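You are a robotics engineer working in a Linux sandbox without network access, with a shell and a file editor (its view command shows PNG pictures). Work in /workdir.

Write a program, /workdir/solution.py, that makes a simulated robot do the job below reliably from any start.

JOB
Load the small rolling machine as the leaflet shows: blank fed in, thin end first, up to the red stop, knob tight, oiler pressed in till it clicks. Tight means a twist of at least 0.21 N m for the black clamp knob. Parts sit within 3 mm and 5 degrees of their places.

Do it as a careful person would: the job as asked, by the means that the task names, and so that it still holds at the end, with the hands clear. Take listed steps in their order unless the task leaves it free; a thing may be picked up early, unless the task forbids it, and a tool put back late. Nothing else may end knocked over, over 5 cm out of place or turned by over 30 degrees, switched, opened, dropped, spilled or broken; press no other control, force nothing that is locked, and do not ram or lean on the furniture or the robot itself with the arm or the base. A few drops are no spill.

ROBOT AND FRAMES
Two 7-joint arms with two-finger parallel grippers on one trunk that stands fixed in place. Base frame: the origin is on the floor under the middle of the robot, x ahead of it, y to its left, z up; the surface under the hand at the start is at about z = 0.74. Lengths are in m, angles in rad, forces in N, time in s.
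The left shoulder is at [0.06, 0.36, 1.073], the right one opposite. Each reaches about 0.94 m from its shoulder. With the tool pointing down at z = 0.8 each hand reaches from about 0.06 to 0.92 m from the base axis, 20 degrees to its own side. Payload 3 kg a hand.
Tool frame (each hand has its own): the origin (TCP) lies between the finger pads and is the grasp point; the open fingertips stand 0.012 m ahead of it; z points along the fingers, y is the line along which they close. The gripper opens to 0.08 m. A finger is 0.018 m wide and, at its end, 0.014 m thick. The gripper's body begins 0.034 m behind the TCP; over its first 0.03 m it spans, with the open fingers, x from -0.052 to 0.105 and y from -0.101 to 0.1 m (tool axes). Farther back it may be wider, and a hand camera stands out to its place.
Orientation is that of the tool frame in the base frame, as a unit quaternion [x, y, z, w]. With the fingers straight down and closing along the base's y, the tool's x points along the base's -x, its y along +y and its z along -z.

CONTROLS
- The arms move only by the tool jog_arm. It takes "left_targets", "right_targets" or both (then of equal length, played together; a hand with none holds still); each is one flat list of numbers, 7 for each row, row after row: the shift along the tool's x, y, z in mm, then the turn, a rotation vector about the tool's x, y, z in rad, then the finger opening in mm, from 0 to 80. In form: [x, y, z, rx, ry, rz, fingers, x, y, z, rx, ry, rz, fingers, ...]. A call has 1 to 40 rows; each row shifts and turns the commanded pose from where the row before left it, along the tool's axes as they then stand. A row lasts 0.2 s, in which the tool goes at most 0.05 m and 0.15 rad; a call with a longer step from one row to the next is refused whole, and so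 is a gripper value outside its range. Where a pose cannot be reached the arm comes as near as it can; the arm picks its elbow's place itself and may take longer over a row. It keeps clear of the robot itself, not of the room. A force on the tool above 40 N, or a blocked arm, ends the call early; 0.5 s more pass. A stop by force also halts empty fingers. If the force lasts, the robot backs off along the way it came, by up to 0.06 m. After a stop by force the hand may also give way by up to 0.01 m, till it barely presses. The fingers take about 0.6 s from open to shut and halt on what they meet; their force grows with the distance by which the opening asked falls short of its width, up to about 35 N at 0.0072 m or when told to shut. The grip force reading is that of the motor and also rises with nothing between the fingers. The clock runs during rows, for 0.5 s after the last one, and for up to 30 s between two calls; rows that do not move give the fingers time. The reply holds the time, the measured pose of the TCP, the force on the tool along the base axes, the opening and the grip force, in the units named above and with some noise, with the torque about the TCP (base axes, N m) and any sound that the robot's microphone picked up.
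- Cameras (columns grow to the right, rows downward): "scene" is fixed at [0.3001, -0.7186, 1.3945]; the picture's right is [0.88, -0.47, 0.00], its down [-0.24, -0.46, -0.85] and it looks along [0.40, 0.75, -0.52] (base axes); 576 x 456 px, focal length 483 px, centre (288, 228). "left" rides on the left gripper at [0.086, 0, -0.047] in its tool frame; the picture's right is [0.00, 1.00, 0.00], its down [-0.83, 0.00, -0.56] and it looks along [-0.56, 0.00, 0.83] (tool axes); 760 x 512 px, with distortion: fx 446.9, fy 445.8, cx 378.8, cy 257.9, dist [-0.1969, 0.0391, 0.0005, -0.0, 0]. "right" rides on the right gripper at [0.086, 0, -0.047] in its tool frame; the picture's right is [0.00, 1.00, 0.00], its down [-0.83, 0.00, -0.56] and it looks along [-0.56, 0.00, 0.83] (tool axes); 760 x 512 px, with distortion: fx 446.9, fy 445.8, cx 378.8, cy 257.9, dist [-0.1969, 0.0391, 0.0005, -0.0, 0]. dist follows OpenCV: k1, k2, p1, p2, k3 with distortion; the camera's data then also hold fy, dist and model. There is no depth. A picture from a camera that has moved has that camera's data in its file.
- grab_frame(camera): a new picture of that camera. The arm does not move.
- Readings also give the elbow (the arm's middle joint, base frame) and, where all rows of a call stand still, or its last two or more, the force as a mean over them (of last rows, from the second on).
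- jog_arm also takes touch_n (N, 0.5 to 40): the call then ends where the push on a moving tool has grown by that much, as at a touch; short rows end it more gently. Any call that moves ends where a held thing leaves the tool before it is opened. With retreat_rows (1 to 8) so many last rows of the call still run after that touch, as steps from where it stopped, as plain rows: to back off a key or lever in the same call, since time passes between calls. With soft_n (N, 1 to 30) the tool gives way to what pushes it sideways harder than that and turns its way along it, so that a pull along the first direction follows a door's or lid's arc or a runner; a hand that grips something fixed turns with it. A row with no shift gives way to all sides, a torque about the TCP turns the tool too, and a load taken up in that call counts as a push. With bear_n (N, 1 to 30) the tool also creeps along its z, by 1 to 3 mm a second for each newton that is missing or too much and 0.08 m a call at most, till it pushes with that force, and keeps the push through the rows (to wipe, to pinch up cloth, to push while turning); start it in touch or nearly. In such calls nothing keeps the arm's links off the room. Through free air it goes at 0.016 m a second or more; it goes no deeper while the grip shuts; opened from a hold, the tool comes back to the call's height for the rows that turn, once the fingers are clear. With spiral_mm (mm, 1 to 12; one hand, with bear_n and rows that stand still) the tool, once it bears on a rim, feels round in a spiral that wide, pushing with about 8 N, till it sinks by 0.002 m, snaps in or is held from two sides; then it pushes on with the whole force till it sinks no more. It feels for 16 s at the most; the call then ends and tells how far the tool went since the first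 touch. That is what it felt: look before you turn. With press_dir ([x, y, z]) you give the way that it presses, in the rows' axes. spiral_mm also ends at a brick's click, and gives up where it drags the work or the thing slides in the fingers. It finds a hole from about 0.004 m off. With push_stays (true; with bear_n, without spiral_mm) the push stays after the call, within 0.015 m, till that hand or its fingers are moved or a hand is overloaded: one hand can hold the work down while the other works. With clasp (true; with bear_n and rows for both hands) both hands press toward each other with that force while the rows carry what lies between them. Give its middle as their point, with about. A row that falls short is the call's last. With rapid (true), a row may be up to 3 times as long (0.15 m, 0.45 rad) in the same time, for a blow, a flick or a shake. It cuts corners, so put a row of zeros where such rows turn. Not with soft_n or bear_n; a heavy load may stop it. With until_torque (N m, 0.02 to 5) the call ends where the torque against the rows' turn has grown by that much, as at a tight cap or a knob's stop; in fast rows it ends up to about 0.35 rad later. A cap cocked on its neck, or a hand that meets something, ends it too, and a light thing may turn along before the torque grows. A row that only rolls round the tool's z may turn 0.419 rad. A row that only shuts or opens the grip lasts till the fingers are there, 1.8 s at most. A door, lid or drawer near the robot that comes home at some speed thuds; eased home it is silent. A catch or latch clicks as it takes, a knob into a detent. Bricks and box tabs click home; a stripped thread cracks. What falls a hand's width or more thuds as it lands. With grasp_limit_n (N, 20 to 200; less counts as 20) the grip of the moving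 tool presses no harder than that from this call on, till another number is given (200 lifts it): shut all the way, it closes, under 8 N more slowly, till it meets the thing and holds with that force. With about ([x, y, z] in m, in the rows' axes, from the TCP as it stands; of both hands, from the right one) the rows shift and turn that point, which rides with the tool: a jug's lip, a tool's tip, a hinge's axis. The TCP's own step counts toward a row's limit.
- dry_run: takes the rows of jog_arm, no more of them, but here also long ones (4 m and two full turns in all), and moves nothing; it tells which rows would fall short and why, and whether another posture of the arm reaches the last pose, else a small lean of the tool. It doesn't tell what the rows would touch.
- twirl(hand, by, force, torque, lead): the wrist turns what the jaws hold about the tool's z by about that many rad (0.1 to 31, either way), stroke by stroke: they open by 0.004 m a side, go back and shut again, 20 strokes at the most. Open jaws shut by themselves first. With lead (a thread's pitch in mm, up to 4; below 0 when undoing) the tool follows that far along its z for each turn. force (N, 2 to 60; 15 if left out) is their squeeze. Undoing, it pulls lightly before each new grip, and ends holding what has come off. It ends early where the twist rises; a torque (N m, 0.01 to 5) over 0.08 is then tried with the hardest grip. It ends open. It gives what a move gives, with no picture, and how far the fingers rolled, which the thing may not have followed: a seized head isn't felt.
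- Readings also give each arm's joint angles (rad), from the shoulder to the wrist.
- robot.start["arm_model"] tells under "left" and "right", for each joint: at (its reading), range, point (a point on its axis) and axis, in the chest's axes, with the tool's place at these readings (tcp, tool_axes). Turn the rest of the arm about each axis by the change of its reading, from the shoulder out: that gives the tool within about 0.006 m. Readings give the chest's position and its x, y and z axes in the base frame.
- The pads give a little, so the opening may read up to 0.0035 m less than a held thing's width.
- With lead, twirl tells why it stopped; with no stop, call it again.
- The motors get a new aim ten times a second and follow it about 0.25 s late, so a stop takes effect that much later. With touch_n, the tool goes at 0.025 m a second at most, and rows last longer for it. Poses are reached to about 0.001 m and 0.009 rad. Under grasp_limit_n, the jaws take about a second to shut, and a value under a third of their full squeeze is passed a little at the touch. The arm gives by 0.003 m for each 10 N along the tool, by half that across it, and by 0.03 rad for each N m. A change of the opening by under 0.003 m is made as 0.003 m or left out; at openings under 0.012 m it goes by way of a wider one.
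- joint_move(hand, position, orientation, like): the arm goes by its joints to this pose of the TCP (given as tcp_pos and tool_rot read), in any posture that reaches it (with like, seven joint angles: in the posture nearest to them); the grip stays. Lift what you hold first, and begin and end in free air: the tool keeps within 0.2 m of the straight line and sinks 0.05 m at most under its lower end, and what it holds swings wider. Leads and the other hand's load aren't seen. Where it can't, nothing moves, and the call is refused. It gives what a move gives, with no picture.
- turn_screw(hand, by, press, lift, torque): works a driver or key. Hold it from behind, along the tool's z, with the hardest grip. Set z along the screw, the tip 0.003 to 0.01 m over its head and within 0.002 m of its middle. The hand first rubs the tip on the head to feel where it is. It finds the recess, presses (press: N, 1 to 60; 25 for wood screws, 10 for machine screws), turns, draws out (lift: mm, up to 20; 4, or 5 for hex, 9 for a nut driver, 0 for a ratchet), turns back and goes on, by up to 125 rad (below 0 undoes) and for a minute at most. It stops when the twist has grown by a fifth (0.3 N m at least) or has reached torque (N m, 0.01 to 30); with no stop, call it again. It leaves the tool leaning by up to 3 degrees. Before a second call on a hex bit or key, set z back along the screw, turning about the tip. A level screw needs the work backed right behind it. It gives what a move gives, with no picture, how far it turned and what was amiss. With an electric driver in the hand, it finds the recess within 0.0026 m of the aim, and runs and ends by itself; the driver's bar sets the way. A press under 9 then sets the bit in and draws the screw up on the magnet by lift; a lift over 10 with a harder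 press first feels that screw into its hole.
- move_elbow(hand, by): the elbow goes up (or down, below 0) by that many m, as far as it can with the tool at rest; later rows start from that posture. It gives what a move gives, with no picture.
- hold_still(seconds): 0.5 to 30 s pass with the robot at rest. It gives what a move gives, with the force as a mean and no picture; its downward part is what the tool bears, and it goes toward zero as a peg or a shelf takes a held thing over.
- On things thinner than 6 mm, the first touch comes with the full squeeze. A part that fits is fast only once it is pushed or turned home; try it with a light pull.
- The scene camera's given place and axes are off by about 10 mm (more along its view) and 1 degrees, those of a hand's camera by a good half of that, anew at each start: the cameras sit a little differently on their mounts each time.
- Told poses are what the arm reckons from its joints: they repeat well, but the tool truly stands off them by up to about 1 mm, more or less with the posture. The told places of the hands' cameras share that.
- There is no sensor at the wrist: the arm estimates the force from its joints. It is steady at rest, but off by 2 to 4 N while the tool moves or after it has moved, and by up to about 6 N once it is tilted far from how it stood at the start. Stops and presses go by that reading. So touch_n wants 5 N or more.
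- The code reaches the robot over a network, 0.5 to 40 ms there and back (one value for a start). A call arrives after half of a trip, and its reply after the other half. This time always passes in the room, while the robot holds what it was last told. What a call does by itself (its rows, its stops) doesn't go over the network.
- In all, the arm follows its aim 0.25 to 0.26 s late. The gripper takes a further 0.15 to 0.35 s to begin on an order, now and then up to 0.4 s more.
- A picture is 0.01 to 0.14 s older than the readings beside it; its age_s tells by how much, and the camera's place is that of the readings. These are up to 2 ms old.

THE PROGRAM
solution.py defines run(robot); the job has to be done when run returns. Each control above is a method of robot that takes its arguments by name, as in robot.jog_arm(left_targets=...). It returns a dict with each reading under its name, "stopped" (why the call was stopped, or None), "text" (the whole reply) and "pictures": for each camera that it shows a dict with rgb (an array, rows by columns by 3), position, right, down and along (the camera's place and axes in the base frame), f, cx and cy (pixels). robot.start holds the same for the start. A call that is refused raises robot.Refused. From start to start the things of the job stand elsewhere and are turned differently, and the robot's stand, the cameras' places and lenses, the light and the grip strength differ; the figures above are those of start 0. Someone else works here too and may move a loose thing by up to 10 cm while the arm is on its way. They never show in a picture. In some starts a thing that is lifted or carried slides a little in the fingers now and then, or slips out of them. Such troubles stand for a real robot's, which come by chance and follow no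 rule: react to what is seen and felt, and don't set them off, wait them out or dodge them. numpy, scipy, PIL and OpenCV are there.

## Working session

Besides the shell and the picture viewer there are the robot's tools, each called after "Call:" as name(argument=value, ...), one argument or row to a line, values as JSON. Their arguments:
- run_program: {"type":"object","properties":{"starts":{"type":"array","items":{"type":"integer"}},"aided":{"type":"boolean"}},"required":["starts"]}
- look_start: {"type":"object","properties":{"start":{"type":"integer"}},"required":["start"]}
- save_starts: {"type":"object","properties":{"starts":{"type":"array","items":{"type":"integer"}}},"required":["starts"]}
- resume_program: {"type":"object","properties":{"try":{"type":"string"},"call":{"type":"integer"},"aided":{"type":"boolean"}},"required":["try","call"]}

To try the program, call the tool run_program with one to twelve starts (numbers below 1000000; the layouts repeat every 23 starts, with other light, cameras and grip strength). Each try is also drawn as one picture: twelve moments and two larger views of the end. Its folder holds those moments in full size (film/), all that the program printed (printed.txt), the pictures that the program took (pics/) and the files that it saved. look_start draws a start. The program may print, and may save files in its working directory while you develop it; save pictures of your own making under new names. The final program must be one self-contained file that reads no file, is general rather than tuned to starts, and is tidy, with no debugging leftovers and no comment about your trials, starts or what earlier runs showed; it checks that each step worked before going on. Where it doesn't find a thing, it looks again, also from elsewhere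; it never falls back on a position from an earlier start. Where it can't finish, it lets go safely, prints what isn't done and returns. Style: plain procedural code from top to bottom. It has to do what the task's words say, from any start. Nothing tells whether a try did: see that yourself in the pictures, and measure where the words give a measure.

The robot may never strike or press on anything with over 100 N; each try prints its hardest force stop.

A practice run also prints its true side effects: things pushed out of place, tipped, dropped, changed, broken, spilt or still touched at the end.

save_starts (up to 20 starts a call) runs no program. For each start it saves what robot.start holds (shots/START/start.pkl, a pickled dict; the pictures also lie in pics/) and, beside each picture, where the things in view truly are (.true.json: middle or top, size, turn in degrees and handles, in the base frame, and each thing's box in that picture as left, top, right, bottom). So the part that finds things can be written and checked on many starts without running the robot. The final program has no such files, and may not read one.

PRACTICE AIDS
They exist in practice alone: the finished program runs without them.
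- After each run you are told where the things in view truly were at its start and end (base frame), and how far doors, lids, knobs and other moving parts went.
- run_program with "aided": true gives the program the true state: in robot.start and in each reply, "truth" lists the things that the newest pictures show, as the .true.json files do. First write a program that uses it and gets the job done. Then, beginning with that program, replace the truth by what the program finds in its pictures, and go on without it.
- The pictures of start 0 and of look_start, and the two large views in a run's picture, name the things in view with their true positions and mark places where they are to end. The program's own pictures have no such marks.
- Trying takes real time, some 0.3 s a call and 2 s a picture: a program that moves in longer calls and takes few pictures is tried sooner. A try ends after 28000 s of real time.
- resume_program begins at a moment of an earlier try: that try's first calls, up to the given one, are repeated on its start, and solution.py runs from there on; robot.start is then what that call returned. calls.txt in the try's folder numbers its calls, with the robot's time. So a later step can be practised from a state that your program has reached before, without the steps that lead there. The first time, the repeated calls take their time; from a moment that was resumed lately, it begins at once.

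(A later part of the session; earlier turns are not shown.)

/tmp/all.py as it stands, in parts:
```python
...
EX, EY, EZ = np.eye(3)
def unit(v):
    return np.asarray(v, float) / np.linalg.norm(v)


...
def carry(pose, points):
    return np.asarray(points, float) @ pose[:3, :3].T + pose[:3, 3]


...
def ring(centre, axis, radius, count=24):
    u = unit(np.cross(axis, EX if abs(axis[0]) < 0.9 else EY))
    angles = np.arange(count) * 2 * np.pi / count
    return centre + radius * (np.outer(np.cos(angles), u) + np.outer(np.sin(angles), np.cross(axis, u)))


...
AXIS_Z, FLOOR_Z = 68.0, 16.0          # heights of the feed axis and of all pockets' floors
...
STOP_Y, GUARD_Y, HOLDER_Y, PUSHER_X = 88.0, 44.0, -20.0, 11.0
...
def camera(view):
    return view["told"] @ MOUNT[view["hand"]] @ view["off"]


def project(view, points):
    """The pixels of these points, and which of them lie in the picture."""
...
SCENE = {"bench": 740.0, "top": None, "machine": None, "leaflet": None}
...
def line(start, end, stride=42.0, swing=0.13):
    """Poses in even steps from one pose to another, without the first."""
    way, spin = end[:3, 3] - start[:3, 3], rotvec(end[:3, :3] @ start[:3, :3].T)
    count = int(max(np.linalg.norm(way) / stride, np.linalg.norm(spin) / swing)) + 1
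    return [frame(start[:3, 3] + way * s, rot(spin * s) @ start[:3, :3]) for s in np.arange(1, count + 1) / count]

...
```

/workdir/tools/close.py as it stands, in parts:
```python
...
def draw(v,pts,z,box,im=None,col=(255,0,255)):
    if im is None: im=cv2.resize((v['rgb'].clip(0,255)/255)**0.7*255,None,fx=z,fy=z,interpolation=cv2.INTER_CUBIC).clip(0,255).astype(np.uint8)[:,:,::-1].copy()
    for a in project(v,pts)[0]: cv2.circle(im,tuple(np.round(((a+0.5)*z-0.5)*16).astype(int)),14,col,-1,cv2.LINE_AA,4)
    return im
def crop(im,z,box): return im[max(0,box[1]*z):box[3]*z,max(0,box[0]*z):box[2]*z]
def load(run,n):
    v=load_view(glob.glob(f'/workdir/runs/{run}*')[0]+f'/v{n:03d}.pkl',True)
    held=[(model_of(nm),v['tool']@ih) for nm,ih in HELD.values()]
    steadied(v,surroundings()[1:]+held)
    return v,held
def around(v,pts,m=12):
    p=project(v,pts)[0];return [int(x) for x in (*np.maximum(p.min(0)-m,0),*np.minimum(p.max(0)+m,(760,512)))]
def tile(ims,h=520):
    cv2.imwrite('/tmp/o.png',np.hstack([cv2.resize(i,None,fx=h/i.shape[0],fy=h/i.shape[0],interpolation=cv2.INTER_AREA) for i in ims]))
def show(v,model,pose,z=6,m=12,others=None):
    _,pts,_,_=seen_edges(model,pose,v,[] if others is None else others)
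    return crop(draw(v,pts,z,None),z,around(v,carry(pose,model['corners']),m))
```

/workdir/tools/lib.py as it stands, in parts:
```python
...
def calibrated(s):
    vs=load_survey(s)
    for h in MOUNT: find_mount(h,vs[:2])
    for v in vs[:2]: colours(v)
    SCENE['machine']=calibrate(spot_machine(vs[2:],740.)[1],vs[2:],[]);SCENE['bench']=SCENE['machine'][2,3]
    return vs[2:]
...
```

```bash
cd /workdir && cat src/70_plan.py src/80_act.py
```

```text
# ---------------------------------------------------------------- choosing a grasp

MOST_LEAN = 66.0
SPREADS = (8, 14, 24)                 # by how much the jaws may be opened beyond a part's width


def grasp_set(part_kind, pinches):
    """Grasps as tool poses in the part's frame, from (point, line of closing, width, cost, how far back the TCP may lie)."""
    poses, widths, costs = [], [], []
    for point, closing, span, cost, depths in pinches:
        for pitch in range(0, 360, 10):
            for flip in (0, 180):
                for depth in depths:
                    pose = upright(frame(point), EY, closing) @ turn(EY, pitch) @ turn(EZ, flip) @ shift(0, 0, -depth)
                    hand = np.vstack([HAND_SKIN[HAND_SKIN[:, 2] > -110], finger_points(span + 5)])
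                    if depth_in(MODELS[part_kind], carry(pose, hand[::2])).max() < -1.5:
                        poses.append(pose), widths.append(span), costs.append(cost + 0.1 * depth)
    return {"poses": np.array(poses), "widths": np.array(widths), "costs": np.array(costs)}


def heading(degrees):
    return turn(EZ, degrees)[:3, 0]


GRASPS = {part_kind: grasp_set(part_kind, pinches) for part_kind, pinches in {
    "rest": [((0, 0, 36), EY, 24, 0.0, (0,)), ((0, 0, 46), EX, 40, 0.1, (0, 6)), ((0, 0, 30), EX, 40, 0.6, (0,)),
             ((12, 0, 51), EY, 24, 1.0, (0, 4, 7))],
    "stop": [((0, 0, 100.5), heading(yaw), 26, 0.0, (0,)) for yaw in range(0, 90, 15)],
    "bush": [((0, 0, -5.5), EY, 34, 0.0, (0, 4)), ((0, 0, 8), EZ, 38, 1.0, (0, 4, 8))],
    "blank": [((0, 0, z), EY, 14, abs(z + 6) / 16, (0, 3, 6)) for z in (-42, -15, 20, 32, 48)],
    "pusher": [((0, 0, 56), EX, 50, 0.0, (0, 5)), ((12, 0, 56), EY, 36, 0.3, (0, 5)), ((0, 0, 36), EX, 50, 1.0, (0,))],
    "knob": [((0, 0, 16.5), EY, 30, 0.0, (0, 3, 6)), ((0, 0, 16.5), EX, 32.8, 1.5, (0, 3, 6))],
    "oiler": [((0, 0, 28), EY, 23, 0.0, (0, 3, 6, 8)), ((0, 0, 22.7), EZ, 45.5, 1.0, (2, 6))],
    "guard": [((0, 0, 120), heading(yaw), 24, 0.0, (0,)) for yaw in range(0, 180, 15)],
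}.items()}


def twins(part_kind, pose):
    """All poses in which the part looks just as it does in this one."""
    if SECTORS[part_kind] == 36 and abs(pose[2, 2]) < 0.9:
        across = unit(np.cross(EZ, pose[:3, 2]))
        pose = frame(pose[:3, 3], np.c_[across, np.cross(pose[:3, 2], across), pose[:3, 2]])
    return np.array([pose @ turn(EZ, 360 * k / SECTORS[part_kind]) for k in range(SECTORS[part_kind])])


def ease(hand, tools):
    """The cost of each tool pose by its lean and by the arm's limits, there and lifted from there."""
    lean = np.degrees(np.arccos((-tools[:, 2, 2]).clip(-1, 1)))
    lifted = tools.copy()
    lifted[:, 2, 3] = np.maximum(tools[:, 2, 3] + 60, SCENE["bench"] + 230)
    cost = np.maximum(strain(hand, tools), strain(hand, lifted)) + (lean / 35) ** 2 + 6 * tools[:, 2, 1] ** 2
    return np.where(lean < MOST_LEAN, cost, np.inf)


def room_for(hand, tools, widths, obstacles):
    """The cost of each tool pose by how near it comes to things, and the opening that keeps it clearest."""
    body = gap_of(obstacles, body_points(hand, tools), 0.7)
    sides = np.sign(finger_points(2)[:, 1:2]) * EY / 2
    gaps = np.array([gap_of(obstacles, carry_all(tools, finger_points(0) + (widths + spread).clip(max=80)[:, None, None] * sides), 0)
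                     for spread in SPREADS])
    with np.errstate(divide="ignore"):
        cost = np.where(body >= 3, 12 / body, np.inf) + 5 / gaps.max(0).clip(max=8)
    return cost, (widths + np.array(SPREADS)[gaps.clip(max=8).argmax(0)]).clip(max=80)


def hand_fits(hand, tool, opening):
    """Whether the hand can stand at this pose with its jaws so far open."""
    points = np.vstack([body_points(hand, tool[None])[0], carry(tool, finger_points(opening))])
    return np.isfinite(strain(hand, tool[None])[0]) and (points[:, 2] > height_at(height_map(surroundings()), points)).all()


def options(hand, name, pose, obstacles, wanted=None, sweeps=()):
    """For each grasp of a part at this pose: its least cost, and the tool pose and the opening that go with it.

    Sweeps are further shifts through which the hand has to follow the part there."""
    grasps = GRASPS[kind(name)]
    tools = twins(kind(name), pose)[:, None] @ grasps["poses"]
    cost = ease(hand, tools.reshape(-1, 4, 4)).reshape(tools.shape[:2])
    cost[:, np.zeros(cost.shape[1], bool) if wanted is None else ~wanted] = np.inf
    cost[cost > np.sort(cost, 0)[:10][-1]] = np.inf
    opening = np.zeros(cost.shape)
    twin, grasp = np.nonzero(np.isfinite(cost))
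    for first in range(0, len(twin), 100):
        some = twin[first:first + 100], grasp[first:first + 100]
        tight, opening[some] = room_for(hand, tools[some], grasps["widths"][some[1]], obstacles)
        for way, beside in sweeps:
            there = frame(way) @ tools[some]
            tight = np.maximum(tight, room_for(hand, there, grasps["widths"][some[1]], beside)[0] + 0.3 * ease(hand, there))
        cost[some] += tight
    best = cost.argmin(0), np.arange(cost.shape[1])
    return {"cost": cost[best], "tool": tools[best], "opening": opening[best]}


def map_with(name, pose, *left_out):
    return obstacle_map(surroundings(name, *left_out) + [(model_of(name), pose)])


def best_move(name, starts, ends):
    """The hand and the grasp that serve best at both ends of a move."""
    costs = {hand: starts[hand]["cost"] + ends[hand]["cost"] + GRASPS[kind(name)]["costs"] for hand in starts}
    hand = min(costs, key=lambda h: costs[h].min())
    k = costs[hand].argmin()
    in_hand = inv(GRASPS[kind(name)]["poses"][k])
    return {"name": name, "hand": hand, "cost": costs[hand][k], "in_hand": in_hand, "width": GRASPS[kind(name)]["widths"][k],
            "start": starts[hand]["tool"][k] @ in_hand, "opening": starts[hand]["opening"][k],
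            "end": ends[hand]["tool"][k] @ in_hand, "release": ends[hand]["opening"][k]}


def both_options(name, pose, left_out=(), ways=()):
    obstacles = map_with(name, pose, *left_out)
    sweeps = [(way, obstacle_map(surroundings(name, *left_out))) for way in ways]
    return {hand: options(hand, name, pose, obstacles, sweeps=sweeps) for hand in JAWS}


def free_spots(name, count):
    """Places on the bench, well apart, with the most room round them and near to the robot."""
    heights = height_map(surroundings(name))
    taken = (height_at(heights, PLAN) > SCENE["bench"] + 1) | ~SCENE["top"]
    for other in set(PARTS) - {name}:
        taken |= np.linalg.norm(PLAN - middle_of(other)[:2], axis=-1) < 15
    room = ndimage.distance_transform_edt(~taken) * CELL
    needed = 16 if kind(name) == "blank" else 35
    away = np.min([np.linalg.norm(PLAN - SHOULDER[hand][:2], axis=-1) for hand in JAWS], 0)
    score = np.where(room > needed, room.clip(max=100) - 0.15 * (away - 620).clip(0) - 0.06 * np.abs(PLAN[..., 1]), -np.inf)
    spots = []
    while len(spots) < count and np.isfinite(score.max()):
        spots.append(PLAN[np.unravel_index(score.argmax(), score.shape)])
        score[np.linalg.norm(PLAN - spots[-1], axis=-1) < 130] = -np.inf
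    return spots


def set_down_poses(name):
    """Poses in which the part could be put down clear of everything, on the bench's top."""
    heights = widened(height_map(surroundings(name)), 12)
    for spot in free_spots(name, 4):
        for lie in STEADY[kind(name)]:
            for yaw in range(0, 360 // SECTORS[kind(name)] if lie[1] % 180 == 0 else 360, 30):
                pose = shift(*spot, SCENE["bench"]) @ turn(EZ, yaw) @ stance(kind(name), *lie)
                points = carry(pose, SKINS[kind(name)])
                cells = np.round((points[:, :2] - PLAN[0, 0]) / CELL).astype(int).clip(0, np.array(PLAN.shape[:2]) - 1)
                if height_at(heights, points).max() < SCENE["bench"] + 1 and SCENE["top"][cells[:, 0], cells[:, 1]].all():
                    yield pose


def rough_costs(hand, name, pose):
    """For each grasp, the least cost by the arm alone."""
    poses = twins(kind(name), pose)
    tools = poses[::3 if len(poses) > 6 else 1, None] @ GRASPS[kind(name)]["poses"]
    return ease(hand, tools.reshape(-1, 4, 4)).reshape(tools.shape[:2]).min(0)


def by_way_of_bench(name, starts, ends):
    """The best first move to a place on the bench, from where a second move reaches the goal."""
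    def rough(pose):
        costs = {hand: rough_costs(hand, name, pose) for hand in JAWS}
        return sum(min((side[hand]["cost"] + costs[hand]).min() for hand in JAWS) for side in (starts, ends))

    best = {"cost": np.inf}
    for estimate, pose in sorted([(rough(pose), pose) for pose in set_down_poses(name)], key=lambda p: p[0])[:12]:
        if estimate + 2 < best["cost"]:
            between = both_options(name, pose)
            first = best_move(name, starts, between)
            first["cost"] += best_move(name, between, ends)["cost"]
            best = min(best, first, key=lambda move: move["cost"])
    return best

# ---------------------------------------------------------------- keeping track of the parts

SEEN = 0.3                            # the merit from which a fit counts
FINE = [(3, 5), (3, 0), (2, 0), (2, 0)]
SEARCH_ORDER = ("pusher", "stop", "front rest", "rear rest", "guard", "blank", "bush", "oiler", "knob")


def place_of(name):
    return SCENE["machine"] @ PLACES[name]


def is_round(name):
    return SECTORS[kind(name)] == 36


def apart(name, pose, other):
    """How far two poses of a part differ, in mm and in degrees, leaving out turns that change nothing."""
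    distance = np.linalg.norm(middle_of(name, pose) - middle_of(name, other))
    if is_round(name):
        return distance, angle_between(pose[:3, 2], other[:3, 2])
    return distance, min(miss(twin, other)[1] for twin in twins(kind(name), pose))


def nearest_twin(name, pose, to, any_turn=False):
    """The pose among those that look like this one that is turned least from another."""
    if is_round(name) or any_turn:
        return frame(pose[:3, 3], upright(to, EZ, pose[:3, 2])[:3, :3])
    return min(twins(kind(name), pose), key=lambda twin: miss(twin, to)[1])


def steadied(view, others):
    """Takes the arm's own small error out of a view, by the machine; gives the machine as this view had it."""
    machine = refine(MACHINE, SCENE["machine"], [view], others, [1.2, 1.2, 1.2, 1.5e-3, 1.5e-3, 2e-3], FINE,
                     pivot=view["tool"][:3, 3])
    view["off"] = inv(camera(view)) @ SCENE["machine"] @ inv(machine) @ camera(view)
    return machine


def lose(name):
    LAST_SEEN[name] = middle_of(name, PARTS.pop(name))


def find(name, views, near=None):
    """Looks for a part in these views, and notes where it is."""
    fits = search(kind(name), views, surroundings(), near)
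    if near is not None:
        fits.append(best_fit(kind(name), [place_of(name)], views, surroundings()))
    for fit in sorted(fits, key=lambda f: -f["evidence"]):
        log("   find", name, "%.2f %.0f" % (fit["merit"], fit["evidence"]), p6(fit["pose"]))
        if fit["merit"] > SEEN and fit["evidence"] > 50:
            PARTS[name] = fit["pose"]
            return True
    return False


def views_round(point, count):
    """Pictures of one spot from several sides, taken by the nearer hand."""
    hand = min(JAWS, key=lambda h: np.linalg.norm(point - SHOULDER[h]))
    sides = [(0, 66, 330), (55, 58, 330), (-55, 58, 330), (0, 45, 330)][:count]
    views = [view for side in sides for view in look_at(hand, point, *side)]
    for view in views:
        steadied(view, surroundings()[1:])
    return views


def review(views, names):
    """Fits these parts anew where the views show enough of them; one that has gone counts as missing."""
    for name in names:
        others = surroundings(name)
        shown = sum(len(seen_edges(model_of(name), PARTS[name], view, others)[0]) for view in views)
        if shown > 0.8 * sum(len(seen_edges(model_of(name), PARTS[name], {**view, "fingers": []}, [])[0]) for view in views) \
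                and any(project(view, carry(PARTS[name], model_of(name)["corners"]))[1].all() for view in views):
            fit = best_fit(kind(name), [PARTS[name]], views, others)
            log("   review", name, "%.2f" % fit["merit"], np.round(apart(name, fit["pose"], PARTS[name]), 1))
            if fit["merit"] < 0.15:
                lose(name)


def find_missing():
    """Looks for each part that is not where it was thought to be: first nearby, then all over the bench."""
    for name in [n for n in SEARCH_ORDER if n not in PARTS]:
        if name in LAST_SEEN:
            views = views_round(np.array([*LAST_SEEN[name][:2], SCENE["bench"] + 20]), 3)
            review(views, loose_parts())
            if find(name, views, LAST_SEEN[name]):
                continue
        views = survey()
        review(views, loose_parts())
        if not find(name, views):
            raise Trouble(f"the {name} is not to be seen")
    if len(PARTS) < len(PLACES):
        find_missing()


# ---------------------------------------------------------------- picking up

def feel(hand, target, force, stride=2.0):
    """Goes slowly to a pose, and stops where it meets something."""
    return follow(hand, line(AIM[hand], target, stride), touch_n=force)


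def lift_needed(hand, tool, obstacles, margin):
    """By how much a tool pose must be raised to keep all that goes with it above these obstacles."""
    points = np.vstack([body_points(hand, tool[None])[0], carry(tool, load_points(hand))])
    return max((height_at(obstacles, points) + margin - points[:, 2]).max(), 0.0)


def hover(hand, tool):
    """The pose above this one from which the hand travels."""
    lowest = carry(tool, load_points(hand))[:, 2].min()
    return raised(tool, max(SCENE["bench"] + TRAVEL_Z - lowest, 30))


def rise(hand):
    """Lifts the hand straight up to the height at which it travels."""
    start = AIM[hand]
    move(hand, line(start, raised(start, 14), 7) + line(raised(start, 14), hover(hand, start), 30), still=1)


def look_again(name, views):
    """Fits a part anew to close views."""
    fit = best_fit(kind(name), [PARTS[name]], views, surroundings(name))
    log("   again", name, "%.2f" % fit["merit"], p6(fit["pose"]), np.round(apart(name, fit["pose"], PARTS[name]), 2))
    if fit["merit"] < SEEN:
        lose(name)
        raise Trouble(f"the {name} is no longer where it was")
    PARTS[name] = fit["pose"]


def pick(plan):
    """Takes the part as planned, after a close look at it, and lifts it."""
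    name, hand = plan["name"], plan["hand"]
    tool = plan["start"] @ inv(plan["in_hand"])
    JAWS[hand] = max(plan["opening"], 64)
    travel(hand, hover(hand, tool))
    views = [snap(hand)]
    look_again(name, views)
    review(views, [n for n in loose_parts() if n != name and np.linalg.norm(middle_of(n) - tool[:3, 3]) < 220])
    if len(PARTS) < len(PLACES):
        raise Trouble("a part has been moved")
    low = max(lift_needed(hand, tool, obstacle_map(surroundings())[..., -2], 12), 40)
    if low < tool_pose(hand)[2, 3] - tool[2, 3] - 20:
        move(hand, line(AIM[hand], raised(tool, low)), still=1)
        look_again(name, [snap(hand)])
    if max(apart(name, PARTS[name], plan["start"])) > 5:
        raise Trouble(f"the {name} lies otherwise than it seemed")
    pose = nearest_twin(name, PARTS[name], plan["start"])
    tool = pose @ inv(plan["in_hand"])
    set_jaws(hand, plan["opening"])
    move(hand, line(AIM[hand], raised(tool, lift_needed(hand, tool, obstacle_map(surroundings())[..., 3], 4))))
    stopped = feel(hand, tool, 9, 4.5)
    log("   down", stopped, p6(inv(tool) @ tool_pose(hand)), reading(hand, "force"))
    if stopped and miss(tool_pose(hand), tool)[0] > 3.5:
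        lose(name)
        raise Trouble(f"the fingers met something on their way to the {name}")
    tool = tool_pose(hand)
    set_jaws(hand, 0)
    log("   grip", width(hand), plan["width"], reading(hand, "grip_force"), reading(hand, "force"))
    lose(name)
    if not -4.5 < width(hand) - plan["width"] < 3.5:
        set_jaws(hand, plan["opening"])
        raise Trouble(f"the fingers did not close on the {name} as they should")
    slide = inv(tool) @ pose @ inv(plan["in_hand"])   # the pads line the part up, except in their own plane
    HELD[hand] = name, frame(slide[:3, 3] * (1, 0, 1), rot(rotvec(slide) * EY)) @ plan["in_hand"]
    rise(hand)


# ---------------------------------------------------------------- putting down

def held_pose(hand):
    return tool_pose(hand) @ HELD[hand][1]


def tool_for(hand, pose):
    """The tool pose that brings the held part to this pose."""
    return pose @ inv(HELD[hand][1])


def look_at_load(hand):
    """Fits the held part's pose in the hand to a new picture; gives the machine as that picture shows it."""
    name, in_hand = HELD[hand]
    view = snap(hand)
    tool, model, others = view["tool"], model_of(name), surroundings()
    twist = 0.02 if name in ("stop", "guard", "knob") else 0.004

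    def fit_from(slide_x, slide_z, pitch, play):
        guess = tool @ shift(slide_x, 0, slide_z) @ turn(EY, pitch) @ in_hand
        spread = [play, 0.5, play, 0.003, 0.0015 * play ** 3, twist]
        pose = refine(model, guess, [view], others, spread, [(4, 14)] * (play > 1) + FINE, tool[:3, :3], tool[:3, 3])
        return judge(kind(name), pose, [view], others)

    firm, slid = fit_from(0, 0, 0, 1), fit_from(0, 0, 0, 3)
    log("   in hand", name, "%.2f %.2f" % (firm["merit"], slid["merit"]), p6(inv(tool) @ firm["pose"] @ inv(in_hand)), p6(inv(tool) @ slid["pose"] @ inv(in_hand)))
    if max(firm["merit"], slid["merit"]) < 0.45:
        slid = max([slid] + [fit_from(x, z, pitch, 3) for x in (-6, 0, 6) for z in (-4, 3, 10) for pitch in (-30, -15, 0, 15, 30)],
                   key=lambda fit: fit["evidence"])
        log("   slid", name, "%.2f" % slid["merit"], p6(inv(tool) @ slid["pose"] @ inv(in_hand)))
    fit = slid if slid["merit"] > firm["merit"] + 0.1 else firm
    if fit["merit"] > 0.2:
        HELD[hand] = name, inv(tool) @ fit["pose"]
    machine = steadied(view, others[1:] + [(model, held_pose(hand))])
    log("   machine", carry(machine @ inv(SCENE["machine"]), tool[:3, 3]) - tool[:3, 3], p6(inv(SCENE["machine"]) @ machine)[3:])
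    return machine


def bring(plan, way, depth):
    """Brings the held part before the plan's end, which it is to enter by depth along way; gives that end as last seen."""
    hand, name = plan["hand"], plan["name"]
    in_machine, before = inv(SCENE["machine"]) @ plan["end"], frame(-way * (depth + 4))
    travel(hand, hover(hand, tool_for(hand, before @ plan["end"])))
    for _ in range(5):
        goal = nearest_twin(name, look_at_load(hand) @ in_machine, held_pose(hand), name == "knob")
        off = miss(held_pose(hand), before @ goal)
        log("   off", np.round(off, 2))
        if off[0] < 3 and off[1] < 1.5:
            return goal
        if not hand_fits(hand, tool_for(hand, goal), plan["release"]):
            break
        ready = tool_for(hand, before @ goal)
        above = raised(ready, max(tool_pose(hand)[2, 3] - ready[2, 3], 8))
        move(hand, line(AIM[hand], above) + line(above, raised(ready, 6), 30) + [ready], still=1)
    raise Trouble(f"the {name} has slid too far in the fingers")


def pecks(step_u, step_v, step_turn, count):
    """Small shifts across a way, and turns about it, the smallest first."""
    grid = np.mgrid[-4:5, -4:5, -3:4].reshape(3, -1).T
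    grid = grid[((grid == 0) | (np.array([step_u, step_v, step_turn]) > 0)).all(1)]
    return grid[np.argsort(np.linalg.norm(grid * (1, 1.01, 1.1), axis=1), kind="stable")][:count] * (step_u, step_v, step_turn)


def short_of(hand, goal, way):
    return (goal[:3, 3] - held_pose(hand)[:3, 3]) @ way


def find_opening(hand, goal, way, depth, tries, pivot=(0, 0, 0)):
    """Touches the held part to its opening, a little off each time, till it goes in; gives the goal as found."""
    across = SCENE["machine"][:3, 0]
    centre = frame(carry(goal, pivot))
    for u, v, angle in tries:
        aim = frame(u * across + v * np.cross(across, way)) @ centre @ turn(way, angle) @ inv(centre) @ goal
        clear = frame(-way * (depth + 2.5 - short_of(hand, aim, way) + (AIM[hand] - tool_pose(hand))[:3, 3] @ way)) @ AIM[hand]
        move(hand, [clear, tool_for(hand, frame(-way * (depth + 2.5)) @ aim)])
        stopped = feel(hand, tool_for(hand, frame(-way * (depth - 4)) @ aim), 8, 2.2)
        log("   peck", np.round((u, v, angle), 2), bool(stopped), "in %.1f" % (depth - short_of(hand, aim, way)), p6(held_pose(hand) @ inv(aim) @ frame(aim[:3, 3])) - np.r_[aim[:3, 3], 0, 0, 0], reading(hand, "force"))
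        if short_of(hand, aim, way) < depth - 2.3:
            return aim
    raise Trouble(f"the {HELD[hand][0]} does not go into its place")


def push_home(hand, goal, way, force):
    """Pushes the held part on till it seats."""
    stopped = feel(hand, tool_for(hand, frame(way * 2.5) @ goal), force)
    log("   home", bool(stopped), "short %.1f" % short_of(hand, goal, way), reading(hand, "force"), sound())
    look_at_load(hand)
    if short_of(hand, goal, way) > 2.3:
        raise Trouble(f"the {HELD[hand][0]} has not seated")


def let_go(hand, opening):
    """Opens the jaws, notes where the part was left, and lifts the hand clear."""
    follow(hand, line(AIM[hand], tool_pose(hand)))
    name, pose = HELD[hand][0], held_pose(hand)
    del HELD[hand]
    PARTS[name] = pose
    set_jaws(hand, opening)
    rise(hand)


def set_down(plan):
    """Stands or lays the held part on the bench, and sees how it has come to rest."""
    hand, name = plan["hand"], plan["name"]
    goal = bring(plan, -EZ, 4)
    feel(hand, tool_for(hand, raised(goal, -4)), 6, 1.5)
    let_go(hand, plan["release"])
    look_again(name, [snap(hand)])


def aside(name, starts):
    """The easiest move to a free place on the bench."""
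    poses = [(min((starts[hand]["cost"] + rough_costs(hand, name, pose)).min() for hand in starts), pose)
             for pose in set_down_poses(name)]
    moves = [best_move(name, starts, both_options(name, pose)) for _, pose in sorted(poses, key=lambda p: p[0])[:4]]
    return min(moves, key=lambda m: m["cost"], default={"cost": np.inf})


def put_back(hand):
    """Puts what the hand holds down on the bench, if the arm can."""
    name = HELD[hand][0]
    rise(hand)
    look_at_load(hand)
    poses = np.array([twin for pose in set_down_poses(name) for twin in twins(kind(name), pose)])
    tools = poses @ inv(HELD[hand][1])
    cost = ease(hand, tools)
    best = np.argsort(cost)[:150]
    tight, openings = room_for(hand, tools[best], np.full(len(best), width(hand)), obstacle_map(surroundings()))
    k = (cost[best] + tight).argmin()
    if np.isinf(cost[best[k]] + tight[k]):
        raise Trouble(f"there is no place to put the {name} down")
    set_down({"hand": hand, "name": name, "end": poses[best[k]], "release": openings[k]})
```

```bash
cd /workdir && cat src/90_job.py dev/hook_log.py dev/hook_b.py tools/lib.py tools/close.py tools/lg
```

```text
# ---------------------------------------------------------------- the steps of the leaflet

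# For each kind of part: the way in which it enters its place, how far, and how far short of it the jaws let go.
ENTRY = {"rest": (-EZ, 6, 0), "stop": (-EZ, 12, 0), "bush": (EY, 27, 9), "blank": (-EZ, 14, 0), "pusher": (-EZ, 76, 0),
         "knob": (-EZ, 8, 8), "oiler": (-EZ, 9, 0), "guard": (-EZ, 12, 0)}
FEED = 116.0                          # the blank is laid down so far short of the stop
SIDEWAYS = pecks(1, 1, 0, 37)


def machine_way(way):
    return SCENE["machine"][:3, :3] @ way


def drop_off(name):
    """Where the jaws let go of the part."""
    way, _, short = ENTRY[kind(name)]
    return frame(-machine_way(way * short + EY * FEED * (name == "blank"))) @ place_of(name)


def started(name):
    """Whether the part is in its place, or on the way into it."""
    own = inv(place_of(name)) @ PARTS[name]
    back = {"bush": (-18, 3), "blank": (-FEED - 15, 5), "knob": (-3, 11), "oiler": (-3, 8)}.get(name)
    if back is None:
        return max(np.array(apart(name, PARTS[name], place_of(name))) / (3, 5)) < 1
    return np.hypot(*own[:2, 3]) < 3 and back[0] < own[2, 3] < back[1] and angle_between(own[:3, 2], EZ) < 6


def end_options(name, left_out=()):
    way, depth, short = ENTRY[kind(name)]
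    return both_options(name, drop_off(name), left_out, [-machine_way(way) * (depth - short + 4)] * (name == "bush"))


def put_in(plan):
    """Carries the held part to its place, and leaves it there."""
    hand, name = plan["hand"], plan["name"]
    way, depth, short = ENTRY[kind(name)]
    way, depth = machine_way(way), depth - short
    goal = bring(plan, way, depth)
    if name == "blank":
        feel(hand, tool_for(hand, goal), 6)
    elif name == "knob":
        mark_("knob ready")
        raise SystemExit
    elif name == "bush":
        goal = find_opening(hand, goal, way, depth, SIDEWAYS)
        feel(hand, tool_for(hand, goal), 15)
    elif name == "pusher":
        goal = find_opening(hand, goal, way, depth, SIDEWAYS)
        feel(hand, tool_for(hand, raised(goal, 12)), 15, 4)
        push_home(hand, find_opening(hand, goal, way, 6, pecks(0, 0, 0.8, 7), (12, 0, 0)), way, 12)
    else:
        tries = pecks(1, 1, 0.57, 60) if name == "guard" else SIDEWAYS
        push_home(hand, find_opening(hand, goal, way, depth, tries), way, 34 if name == "oiler" else 12)
    log("   left at", p6(inv(goal) @ held_pose(hand)), reading(hand, "force"))
    let_go(hand, plan["release"])


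def fingers_at(name, point, way, reach):
    """The hand and the pose of its shut fingers that touch this point, and can push on along way so far."""
    tools = np.array([frame(point, SCENE["machine"][:3, :3]) @ turn(EY, -lean) @ turn(EZ, yaw) @ DOWN @ shift(0, 0, -7)
                      for lean in range(0, 41, 5) for yaw in (0, 90, 180, 270)])
    tips = FINGER_SKIN[FINGER_SKIN[:, 2] >= 0]
    front = ((carry_all(tools, np.vstack([tips, tips * (1, -1, 1)])) - point) @ way).max(1)
    tools[:, :3, 3] -= np.outer(front, way)
    obstacles = obstacle_map(surroundings(name))
    costs = {}
    for hand in JAWS:
        along = [frame(way * s) @ tools for s in np.linspace(-6, reach, 8)]
        gaps = np.min([np.minimum(gap_of(obstacles, body_points(hand, t), 0.7), gap_of(obstacles, carry_all(t, finger_points(0)), 0))
                       for t in along], 0)
        costs[hand] = np.max([ease(hand, t) for t in along], 0) + np.where(gaps > 0, 10 / gaps.clip(min=1), np.inf)
    hand = min(costs, key=lambda h: costs[h].min())
    if np.isinf(costs[hand].min()):
        raise Trouble(f"the fingers cannot get at the {name}")
    return hand, tools[costs[hand].argmin()]


def get_behind(name, rear):
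    """Sets the shut fingers behind a part that lies along the feed axis; gives the hand and its pose when the part is home."""
    way = machine_way(EY)
    point = carry(place_of(name), (0, 0, rear))
    short = (place_of(name)[:3, 3] - PARTS[name][:3, 3]) @ way
    hand, tool = fingers_at(name, point - way * short, way, short)
    JAWS[hand] = 0.0
    travel(hand, hover(hand, frame(-way * 8) @ tool))
    stopped = feel(hand, frame(-way * 8) @ tool, 9, 5)
    if stopped:
        raise Trouble(f"the fingers met something behind the {name}")
    return hand, frame(way * short) @ tool


def push_bush():
    hand, home = get_behind("bush", -11)
    way = machine_way(EY)
    stopped = feel(hand, frame(way * 6) @ home, 20)
    log("   bush pushed", stopped, p6(tool_pose(hand))[:3] - home[:3, 3], reading(hand, "force"), sound())
    short = (home[:3, 3] - tool_pose(hand)[:3, 3]) @ way
    PARTS["bush"] = frame(-way * short) @ place_of("bush")
    move(hand, line(AIM[hand], frame(-way * 8) @ tool_pose(hand), 4))
    rise(hand)


def feed_blank():
    hand, home = get_behind("blank", -150)
    way = machine_way(EY)
    stopped = feel(hand, frame(-way * 5) @ home, 12, 4)
    log("   blank pushed", stopped, p6(tool_pose(hand))[:3] - home[:3, 3], reading(hand, "force"), sound())
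    PARTS["blank"] = frame(way * ((tool_pose(hand)[:3, 3] - home[:3, 3]) @ way)) @ place_of("blank")
    if stopped:
        raise Trouble("the blank sticks")
    move(hand, [frame(-way * back) @ home for back in (9, 12)], still=1)
    view = snap(hand)
    machine = steadied(view, surroundings()[1:])
    home = machine @ inv(SCENE["machine"]) @ home
    feel(hand, frame(way * 0.4) @ home, 8, 2.6)
    log("   blank home", p6(tool_pose(hand))[:3] - home[:3, 3], reading(hand, "force"), sound())
    PARTS["blank"] = place_of("blank")
    move(hand, [frame(-way * back) @ home for back in (4, 8)], still=1)
    snap(hand)
    rise(hand)


def tighten_knob():
    pass


FINISH = {"bush": push_bush, "blank": feed_blank, "knob": tighten_knob}


# ---------------------------------------------------------------- the job

def next_move(name):
    """The move to make with this part, and whether it ends in the part's place rather than on the bench."""
    starts, ends = both_options(name, PARTS[name]), end_options(name)
    direct = best_move(name, starts, ends)
    detour = by_way_of_bench(name, starts, ends) if direct["cost"] > 9 else {"cost": np.inf}
    log("   plan", name, direct["hand"], "direct %.1f detour %.1f" % (direct["cost"], detour["cost"]))
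    if np.isinf(min(direct["cost"], detour["cost"])):
        raise Trouble(f"no grasp brings the {name} to its place")
    return (direct, True) if direct["cost"] < detour["cost"] + 3 else (detour, False)


def work_on(name):
    """One attempt to get a part fitted, from wherever it is."""
    find_missing()
    for _ in range(3):
        if started(name):
            break
        plan, direct = next_move(name)
        pick(plan)
        put_in(plan) if direct else set_down(plan)
    else:
        raise Trouble(f"the {name} has not got to its place")
    mark_("finish " + name)
    if name in FINISH:
        FINISH[name]()


def free_hands():
    """After a trouble: puts down what is still held, and lifts both hands clear."""
    for hand in JAWS:
        if hand in HELD:
            put_back(hand)
        elif miss(tool_pose(hand), hover(hand, tool_pose(hand)))[0] > 31:
            rise(hand)


def get_bearings(robot):
    views = connect(robot)
    for hand in JAWS:
        find_mount(hand, views)
    SCENE["machine"] = spot_machine(views, SCENE["bench"])[1]
    views = survey()
    SCENE["machine"] = calibrate(spot_machine(views, SCENE["bench"])[1], views, [])
    SCENE["bench"] = SCENE["machine"][2, 3]
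    SCENE["leaflet"], SCENE["top"] = find_leaflet(views), find_top(views)
    log(p6(SCENE["machine"]), [p6(m) for m in MOUNT.values()])
    for name in SEARCH_ORDER:
        find(name, views)


def load_machine():
    for name in PLACES:
        if name in DONE:
            continue
        for attempt in range(6):
            try:
                mark_(name)
                free_hands()
                work_on(name)
                DONE.append(name)
                break
            except Trouble as trouble:
                log("TROUBLE", trouble)
                print(f"{name}: {trouble}")
        else:
            return


def run(robot):
    get_bearings(robot)
    load_machine()


import pickle as _pk, time as _tm
np.set_printoptions(suppress=True, precision=2, linewidth=200)
_N = [0]
_make_view = make_view
def make_view(hand, picture, tool, opening):
    v = _make_view(hand, picture, tool, opening)
    v["n"] = _N[0]
    pic = dict(picture); pic["rgb"] = cv2.imencode(".png", np.asarray(picture["rgb"]))[1]
    _pk.dump(dict(hand=hand, picture=pic, tool=tool, opening=opening, MOUNT=MOUNT, SCENE=SCENE, PARTS=PARTS, HELD=HELD, BENCH_TINT=BENCH_TINT, JAWS=JAWS, SHOULDER=SHOULDER, LAST_SEEN=LAST_SEEN, AIM=AIM, DONE=DONE, t=LINK["reply"]["t"]), open("v%03d.pkl" % _N[0], "wb"))
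    log("   [view %d %s]" % (_N[0], hand))
    _N[0] += 1
    return v


def log(*a):
    with open("log.txt", "a") as f:
        print("%6.1f #%d" % (LINK["reply"]["t"], len(_N) - 1), *a, file=f)


def p6(P):
    return np.r_[P[:3, 3], np.degrees(rotvec(P))]


_order = order
def order(control, **k):
    r = _order(control, **k)
    _N.append(0)
    extra = [l for l in r["text"].split("\n") if not l.startswith(("t:", "left_", "right_", "chest", "left joints allow", "right joints allow"))]
    if extra: log("      ~", control, " | ".join(extra).replace("the force on the tool changed by as much as was asked; the commanded pose now lies on the row's line, as far along as the tool got", "TOUCH")[:400], [x for x in r if not x.startswith(("left_", "right_", "chest", "left joints", "right joints", "stopped in")) and x not in ("t", "text", "stopped", "pictures", "truth")])
    return r


_snap = snap
def snap(hand):
    r = LINK["robot"].grab_frame(camera=hand)
    _N.append(0)
    v = make_view(hand, r["pictures"][hand], tool_pose(hand), width(hand))
    if "truth" in r:
        T = r["truth"]
        _pk.dump(T, open("t%03d.pkl" % v["n"], "wb"))
    return v


def mark_(what):
    _pk.dump(dict(MOUNT=MOUNT, SCENE=SCENE, PARTS=PARTS, HELD=HELD, BENCH_TINT=BENCH_TINT, JAWS=JAWS, SHOULDER=SHOULDER, LAST_SEEN=LAST_SEEN, AIM=AIM, DONE=DONE), open("s%03d.pkl" % (len(_N) - 1), "wb"))
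    log("=====", what, "call", len(_N) - 1)


def restore(robot, f, call=0):
    d = _pk.load(open(f, "rb"))
    for k in ("MOUNT", "SCENE", "PARTS", "HELD", "BENCH_TINT", "JAWS", "SHOULDER", "AIM", "LAST_SEEN"):
        if k in d:
            globals()[k].clear(); globals()[k].update(d[k])
    DONE[:] = d.get("DONE", [])
    LINK.update(robot=robot, reply=robot.start)
    if not AIM:
        AIM.update({h: tool_pose(h) for h in JAWS})
    if not SHOULDER:
        SHOULDER.update(left=np.array([60, 360, 1073.]), right=np.array([60, -360, 1073.]))
    for h in HELD: JAWS[h] = 0.0
    _N.extend([0] * call)


def run(robot):
    connect(robot)
    hand = "right"
    C = [tool_pose(hand)]
    def go(tag, poses, still=1, **k):
        steps = [inv(a) @ b for a, b in zip(C[:1] + list(poses), poses)] + [np.eye(4)] * still
        rows = np.array([[*s[:3, 3], *rotvec(s), 80] for s in steps])
        order("jog_arm", right_targets=rows.ravel().tolist(), **k)
        C[0] = poses[-1]
        m = tool_pose(hand)
        log(tag, m[:3, 3] - C[0][:3, 3], np.degrees(rotvec(m @ inv(C[0]))))
    def rel(x, y, z, rx=0, ry=0, rz=0):
        return frame(C[0][:3, 3] + (x, y, z), rot(np.radians([rx, ry, rz])) @ C[0][:3, :3])
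    go("big", line(C[0], shift(760, -100, 980) @ turn(EY, -12) @ turn(EZ, 70) @ DOWN))
    for d in [(0, 0, 0), (0, 0, -3), (0, 0, -3), (0, 0, -3, .3), (0, 0, -3), (0, 0, -3, .3), (0, 0, 3, 0, .3), (0, 0, 3, 0, .3), (0, 0, 3, 0, 0, .3), (0, 0, 3, 0, 0, .3),
              (.6, 0, -3), (0, .6, -3), (-.6, 0, 3), (0, -.6, 3), (0, 0, -1.5), (0, 0, -1.5), (0, 0, 2), (0, 0, 2), (0, 0, -6), (0, 0, 6), (0, 3, 0), (0, 3, 0), (0, -3, 0), (0, -3, 0),
              (0, 0, 0, 1), (0, 0, 0, -1), (0, 0, 0, 0, 1.5), (0, 0, 0, 0, -1.5), (0, 0, 0, 0, 0, 2), (0, 0, 0, 0, 0, -2), (0, 0, 3, 0, 0, 4), (0, 0, -3, 0, 0, -4)]:
        go(d, [rel(*d)])
    for k in range(3):
        go("line", line(C[0], rel(10, 5, -20, 1, 1, 1), 2), still=0, touch_n=10)
        go("line", line(C[0], rel(-10, -5, 20, -1, -1, -1), 30))
    go("far", line(C[0], rel(200, 0, 0)))
    go("back", line(C[0], rel(-200, 0, 0)))
    go("3", [rel(0, 0, 3)])
import sys,pickle,glob,json,time,os
def log(*a): pass
exec(compile(''.join(open(f).read() for f in sorted(glob.glob('/workdir/src/*.py'))),'/tmp/all.py','exec'))
open('/tmp/all.py','w').write(''.join(open(f).read() for f in sorted(glob.glob('/workdir/src/*.py'))))
sys.path.insert(0,'/workdir/tools')
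from mont import mont
np.set_printoptions(suppress=True,precision=2,linewidth=190)
def truth(s):
    T={}
    for c in ['scene','left','right']:
        for t in json.load(open(f'/workdir/shots/{s%23}/pics/000_{c}.true.json'))['things']: T[(t['name'],tuple(t['centre']))]=t
    return list(T.values())
def start_views(s):
    d=pickle.load(open(f'/workdir/shots/{s}/start.pkl','rb'))
    return [make_view(h,d['pictures'][h],frame(np.array(d[h+'_tcp_pos'])*1000,Rotation.from_quat(d[h+'_tool_rot']).as_matrix()),80) for h in('left','right')]
def overlay(v,things,z=1,box=None):
    im=cv2.resize(v['rgb'].clip(0,255).astype(np.uint8)[:,:,::-1],None,fx=z,fy=z,interpolation=cv2.INTER_CUBIC)
    for k,(m,p) in enumerate(things):
        _,_,px,n=seen_edges(m,p,v,things[:k]+things[k+1:])
        for a in px: cv2.circle(im,tuple(np.round(((a+0.5)*z-0.5)*16).astype(int)),10,(255,0,255),-1,cv2.LINE_AA,4)
    if box is not None: im=im[max(0,box[1]*z):box[3]*z,max(0,box[0]*z):box[2]*z]
    return im
def classim(v):
    c=colours(v);im=np.zeros(v['rgb'].shape,np.uint8);im[:]=(255,0,255)
    for k,col in dict(bench=(120,170,190),grey=(200,200,200),black=(0,0,0),gold=(0,220,255),red=(0,0,255),green=(0,200,0),blue=(255,0,0)).items(): im[c[k]]=col
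    im[~v['free']]//=2
    return im
def load_view(f,state=False):
    d=pickle.load(open(f,'rb'));p=dict(d['picture']);p['rgb']=cv2.imdecode(p['rgb'],1)
    if state:
        for k in ('MOUNT','SCENE','PARTS','HELD','BENCH_TINT'): globals()[k].clear();globals()[k].update(d[k])
    return make_view(d['hand'],p,d['tool'],d['opening'])
SHOULDER.update(left=np.array([60,360,1073.]),right=np.array([60,-360,1073.]))
class Fake:
    "kinematic stand-in for offline path tests"
    class Refused(Exception): pass
    def __init__(s,n):
        s.start=pickle.load(open(f'/workdir/shots/{n}/start.pkl','rb'));s.r=dict(s.start);s.rows=0;s.log=[]
    def jog_arm(s,**k):
        for h in('left','right'):
            if h+'_targets' not in k: continue
            P=frame(np.array(s.r[h+'_tcp_pos'])*1000,Rotation.from_quat(s.r[h+'_tool_rot']).as_matrix())
            for r in np.reshape(k[h+'_targets'],(-1,7)):
                assert np.linalg.norm(r[:3])<=50 and np.linalg.norm(r[3:6])<=0.15,r
                P=nudged(P,r[:6]);s.rows+=1;a=posture(h,P[None]);s.log.append((a['reach'][0],abs(a['roll'][0]),a['bend'][0]))
            s.r[h+'_tcp_pos']=P[:3,3]/1000;s.r[h+'_tool_rot']=Rotation.from_matrix(P[:3,:3]).as_quat();s.r[h+'_grip_width']=r[6]/1000
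        return dict(s.r)
    def grab_frame(s,camera): return s.start
MXY={0:(785,150),1:(835,0),2:(785,200),3:(785,-200),4:(835,150),5:(785,200),6:(785,0),7:(785,100),8:(785,150),9:(835,150),10:(785,150),11:(785,100),12:(785,150),13:(835,150),14:(785,50),15:(785,50),16:(835,0),17:(785,50),18:(835,100),19:(785,100),20:(835,0),21:(835,50),22:(785,100)}
SURV={int(d.split('start')[1]):d for d in sorted(glob.glob('/workdir/runs/00[789]_start*')+glob.glob('/workdir/runs/010_start*'))}
def reset():
    for h in MOUNT: MOUNT[h]=np.eye(4)
    BENCH_TINT.clear();PARTS.clear();HELD.clear();SCENE.update(bench=740.,machine=None,leaflet=None)
def load_survey(s):
    reset();vs=[load_view(f'{SURV[s]}/v{i:03d}.pkl') for i in range(12)]
    return vs
def p6(P): return np.r_[P[:3,3],np.degrees(rotvec(P))]
KIND={'green vee rest':'rest','red depth stop':'stop','bronze guide bush':'bush','short steel blank':'blank','blue pusher block':'pusher','clear die guard':'guard','black clamp knob':'knob','brass drip oiler':'oiler'}
def true_pose(t):
    k=KIND[t['name']];y=t['yaw']
    if k in('rest','pusher','guard'): R=turn(EZ,y+90)
    elif k in('stop','knob'): R=turn(EZ,y+(30 if k=='knob' else 0))
    elif k=='bush': R=turn(EZ,y-90)@turn(EX,90+t['tilt'])
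    elif k=='blank': R=turn(EZ,y-90)@turn(EX,90)
    else: R=turn(EZ,(y if t['centre'][2]<0.755 else -90)-90)@turn(EX,90)
    return shift(*(np.array(t['centre'])*1000-carry(R,MODELS[k]['middle'])))@R
def true_parts(s):
    P={}
    for t in truth(s):
        if t['name'] in KIND:
            k=KIND[t['name']]
            P[('front rest' if 'front rest' not in P else 'rear rest') if k=='rest' else k]=true_pose(t)
    return P
def perr(k,A,B):
    d=carry(A,MODELS[k]['middle'])-carry(B,MODELS[k]['middle'])
    a=angle_between(A[:3,2],B[:3,2]) if SECTORS[k]==36 else min(miss(A@turn(EZ,360/SECTORS[k]*i),B)[1] for i in range(SECTORS[k]))
    return d,a
def calibrated(s):
    vs=load_survey(s)
    for h in MOUNT: find_mount(h,vs[:2])
    for v in vs[:2]: colours(v)
    SCENE['machine']=calibrate(spot_machine(vs[2:],740.)[1],vs[2:],[]);SCENE['bench']=SCENE['machine'][2,3]
    return vs[2:]
def true_scene(s):
    reset();SCENE['machine']=shift(*MXY[s%23],740);PARTS.update(true_parts(s))
    L={0:(1088,42,-89),1:(1052,-205,-91),3:(1029,-472,-91),5:(1089,4,-95),7:(1115,-67,-89),8:(1026,-52,-85),13:(1024,12,-99),14:(1058,-151,-88),15:(980,-283,-94),21:(1091,-197,-72),22:(1055,-82,-95)}
    for t in truth(s):
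        if t['name']=='leaflet': L[s]=(t['centre'][0]*1000,t['centre'][1]*1000,t['yaw'])
    x,y,a=L.get(s,(MXY[s][0]+240,MXY[s][1]-190,-90))
    SCENE['leaflet']=shift(x,y,740)@turn(EZ,a+90)@shift(-95,0,0)
    m=PLAN-MXY[s];SCENE['top']=(m[...,0]>-265)&(m[...,0]<300)&(m[...,1]>-560)&(m[...,1]<400)
def lean(T): return angle_between(T[:3,2],-EZ)

def load_state(f):
    d=pickle.load(open(f,'rb'))
    for k in ('MOUNT','SCENE','PARTS','HELD','BENCH_TINT','JAWS','AIM','LAST_SEEN'):
        if k in d: globals()[k].clear();globals()[k].update(d[k])
    DONE[:]=d.get('DONE',[])
def mark_(*a): pass
exec(open('/workdir/tools/lib.py').read())
def draw(v,pts,z,box,im=None,col=(255,0,255)):
    if im is None: im=cv2.resize((v['rgb'].clip(0,255)/255)**0.7*255,None,fx=z,fy=z,interpolation=cv2.INTER_CUBIC).clip(0,255).astype(np.uint8)[:,:,::-1].copy()
    for a in project(v,pts)[0]: cv2.circle(im,tuple(np.round(((a+0.5)*z-0.5)*16).astype(int)),14,col,-1,cv2.LINE_AA,4)
    return im
def crop(im,z,box): return im[max(0,box[1]*z):box[3]*z,max(0,box[0]*z):box[2]*z]
def load(run,n):
    v=load_view(glob.glob(f'/workdir/runs/{run}*')[0]+f'/v{n:03d}.pkl',True)
    held=[(model_of(nm),v['tool']@ih) for nm,ih in HELD.values()]
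    steadied(v,surroundings()[1:]+held)
    return v,held
def around(v,pts,m=12):
    p=project(v,pts)[0];return [int(x) for x in (*np.maximum(p.min(0)-m,0),*np.minimum(p.max(0)+m,(760,512)))]
def tile(ims,h=520):
    cv2.imwrite('/tmp/o.png',np.hstack([cv2.resize(i,None,fx=h/i.shape[0],fy=h/i.shape[0],interpolation=cv2.INTER_AREA) for i in ims]))
def show(v,model,pose,z=6,m=12,others=None):
    _,pts,_,_=seen_edges(model,pose,v,[] if others is None else others)
    return crop(draw(v,pts,z,None),z,around(v,carry(pose,model['corners']),m))
#!/bin/bash
# lg RUN [from-pattern]
f=$(ls -d /workdir/runs/$1*)/log.txt
grep -v "\[view\|~ jog_arm stopped in row [0-9]* ([a-z]* hand): TOUCH \[\]" $f | sed 's/  */ /g; s/\[ /[/g; s/ \]/]/g' | awk -v p="$2" 'p==""||index($0,p){f=1} f' | cut -c1-${3:-170}
```

```bash
cd /workdir && cat > /tmp/a.py <<'E'
exec(open('/workdir/tools/close.py').read())
ims=[]
v,held=load('013',28)
M=SCENE['machine']
pts=np.vstack([carry(M,ring(np.array([0,HOLDER_Y,AXIS_Z]),EY,r,40)) for r in (13,)])
pts2=carry(M,[(x,HOLDER_Y,z) for x in (-26,26) for z in np.arange(28,101,3)]+[(x,HOLDER_Y,100.2) for x in np.arange(-26,26,3)])
im=draw(v,np.vstack([pts,pts2]),6,None);ims.append(crop(im,6,around(v,pts2)))
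ims.append(show(v,*held[0],others=[]))
v,held=load('013',16);ims.append(show(v,*held[0]))
v,held=load('013',25);ims.append(show(v,*held[0]))
tile(ims)
E
python3 /tmp/a.py
```

```text
(no output)
```

View /tmp/o.png

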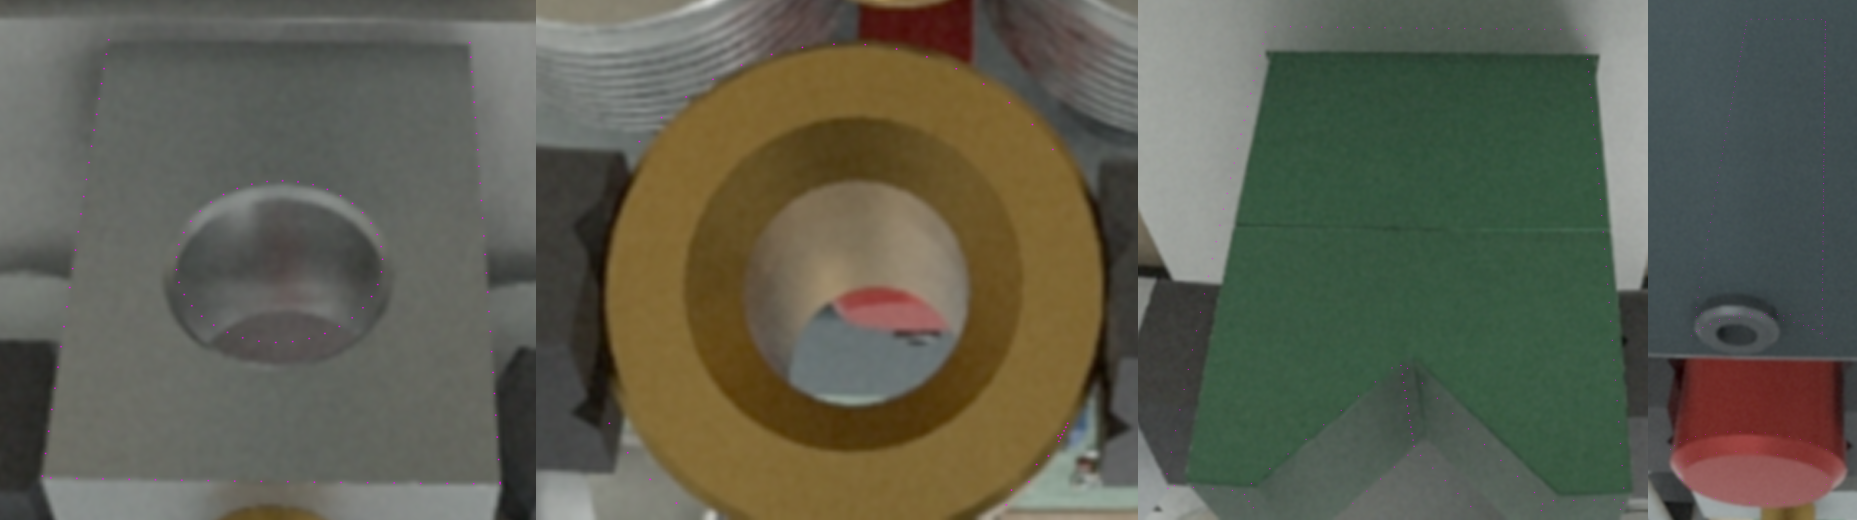

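```bash
cd /workdir && cat > /tmp/a.py <<'E'
exec(open('/workdir/tools/close.py').read())
v,held=load('013',28)
M=SCENE['machine']
# rectify the holder's front face
xs,zs=np.meshgrid(np.arange(-30,30,0.08),np.arange(104,24,-0.08))
def rect(v):
    P=carry(M,np.dstack([xs,np.full_like(xs,HOLDER_Y),zs]))
    px=project(v,P)[0].astype(np.float32)
    im=cv2.remap(v['rgb'],px,None,cv2.INTER_CUBIC)
    im=((im-im.min())/(im.max()-im.min())*255).astype(np.uint8)[:,:,::-1].copy()
    for r in (13,15):
        for a in np.arange(0,360,15): cv2.circle(im,(int((30+r*np.cos(np.radians(a)))/.08),int((104-68+r*np.sin(np.radians(a)))/.08)),2,(255,0,255),-1)
    for z in (100.2,28): cv2.line(im,(0,int((104-z)/.08)),(60,int((104-z)/.08)),(0,255,0),1)
    for x in (-26,26): cv2.line(im,(int((30+x)/.08),400),(int((30+x)/.08),460),(0,255,0),1)
    return im
ims=[rect(v)]
for s in (6,17):
    vs=calibrated(s);M=SCENE['machine']
    best=max(vs,key=lambda v:-unit(camera(v)[:3,3]-carry(M,(0,-20,68)))[1]*project(v,carry(M,[(0,-20,68)]))[1][0])
    ims.append(rect(best))
tile(ims,800)
E
python3 /tmp/a.py
```

```text
(no output)
```

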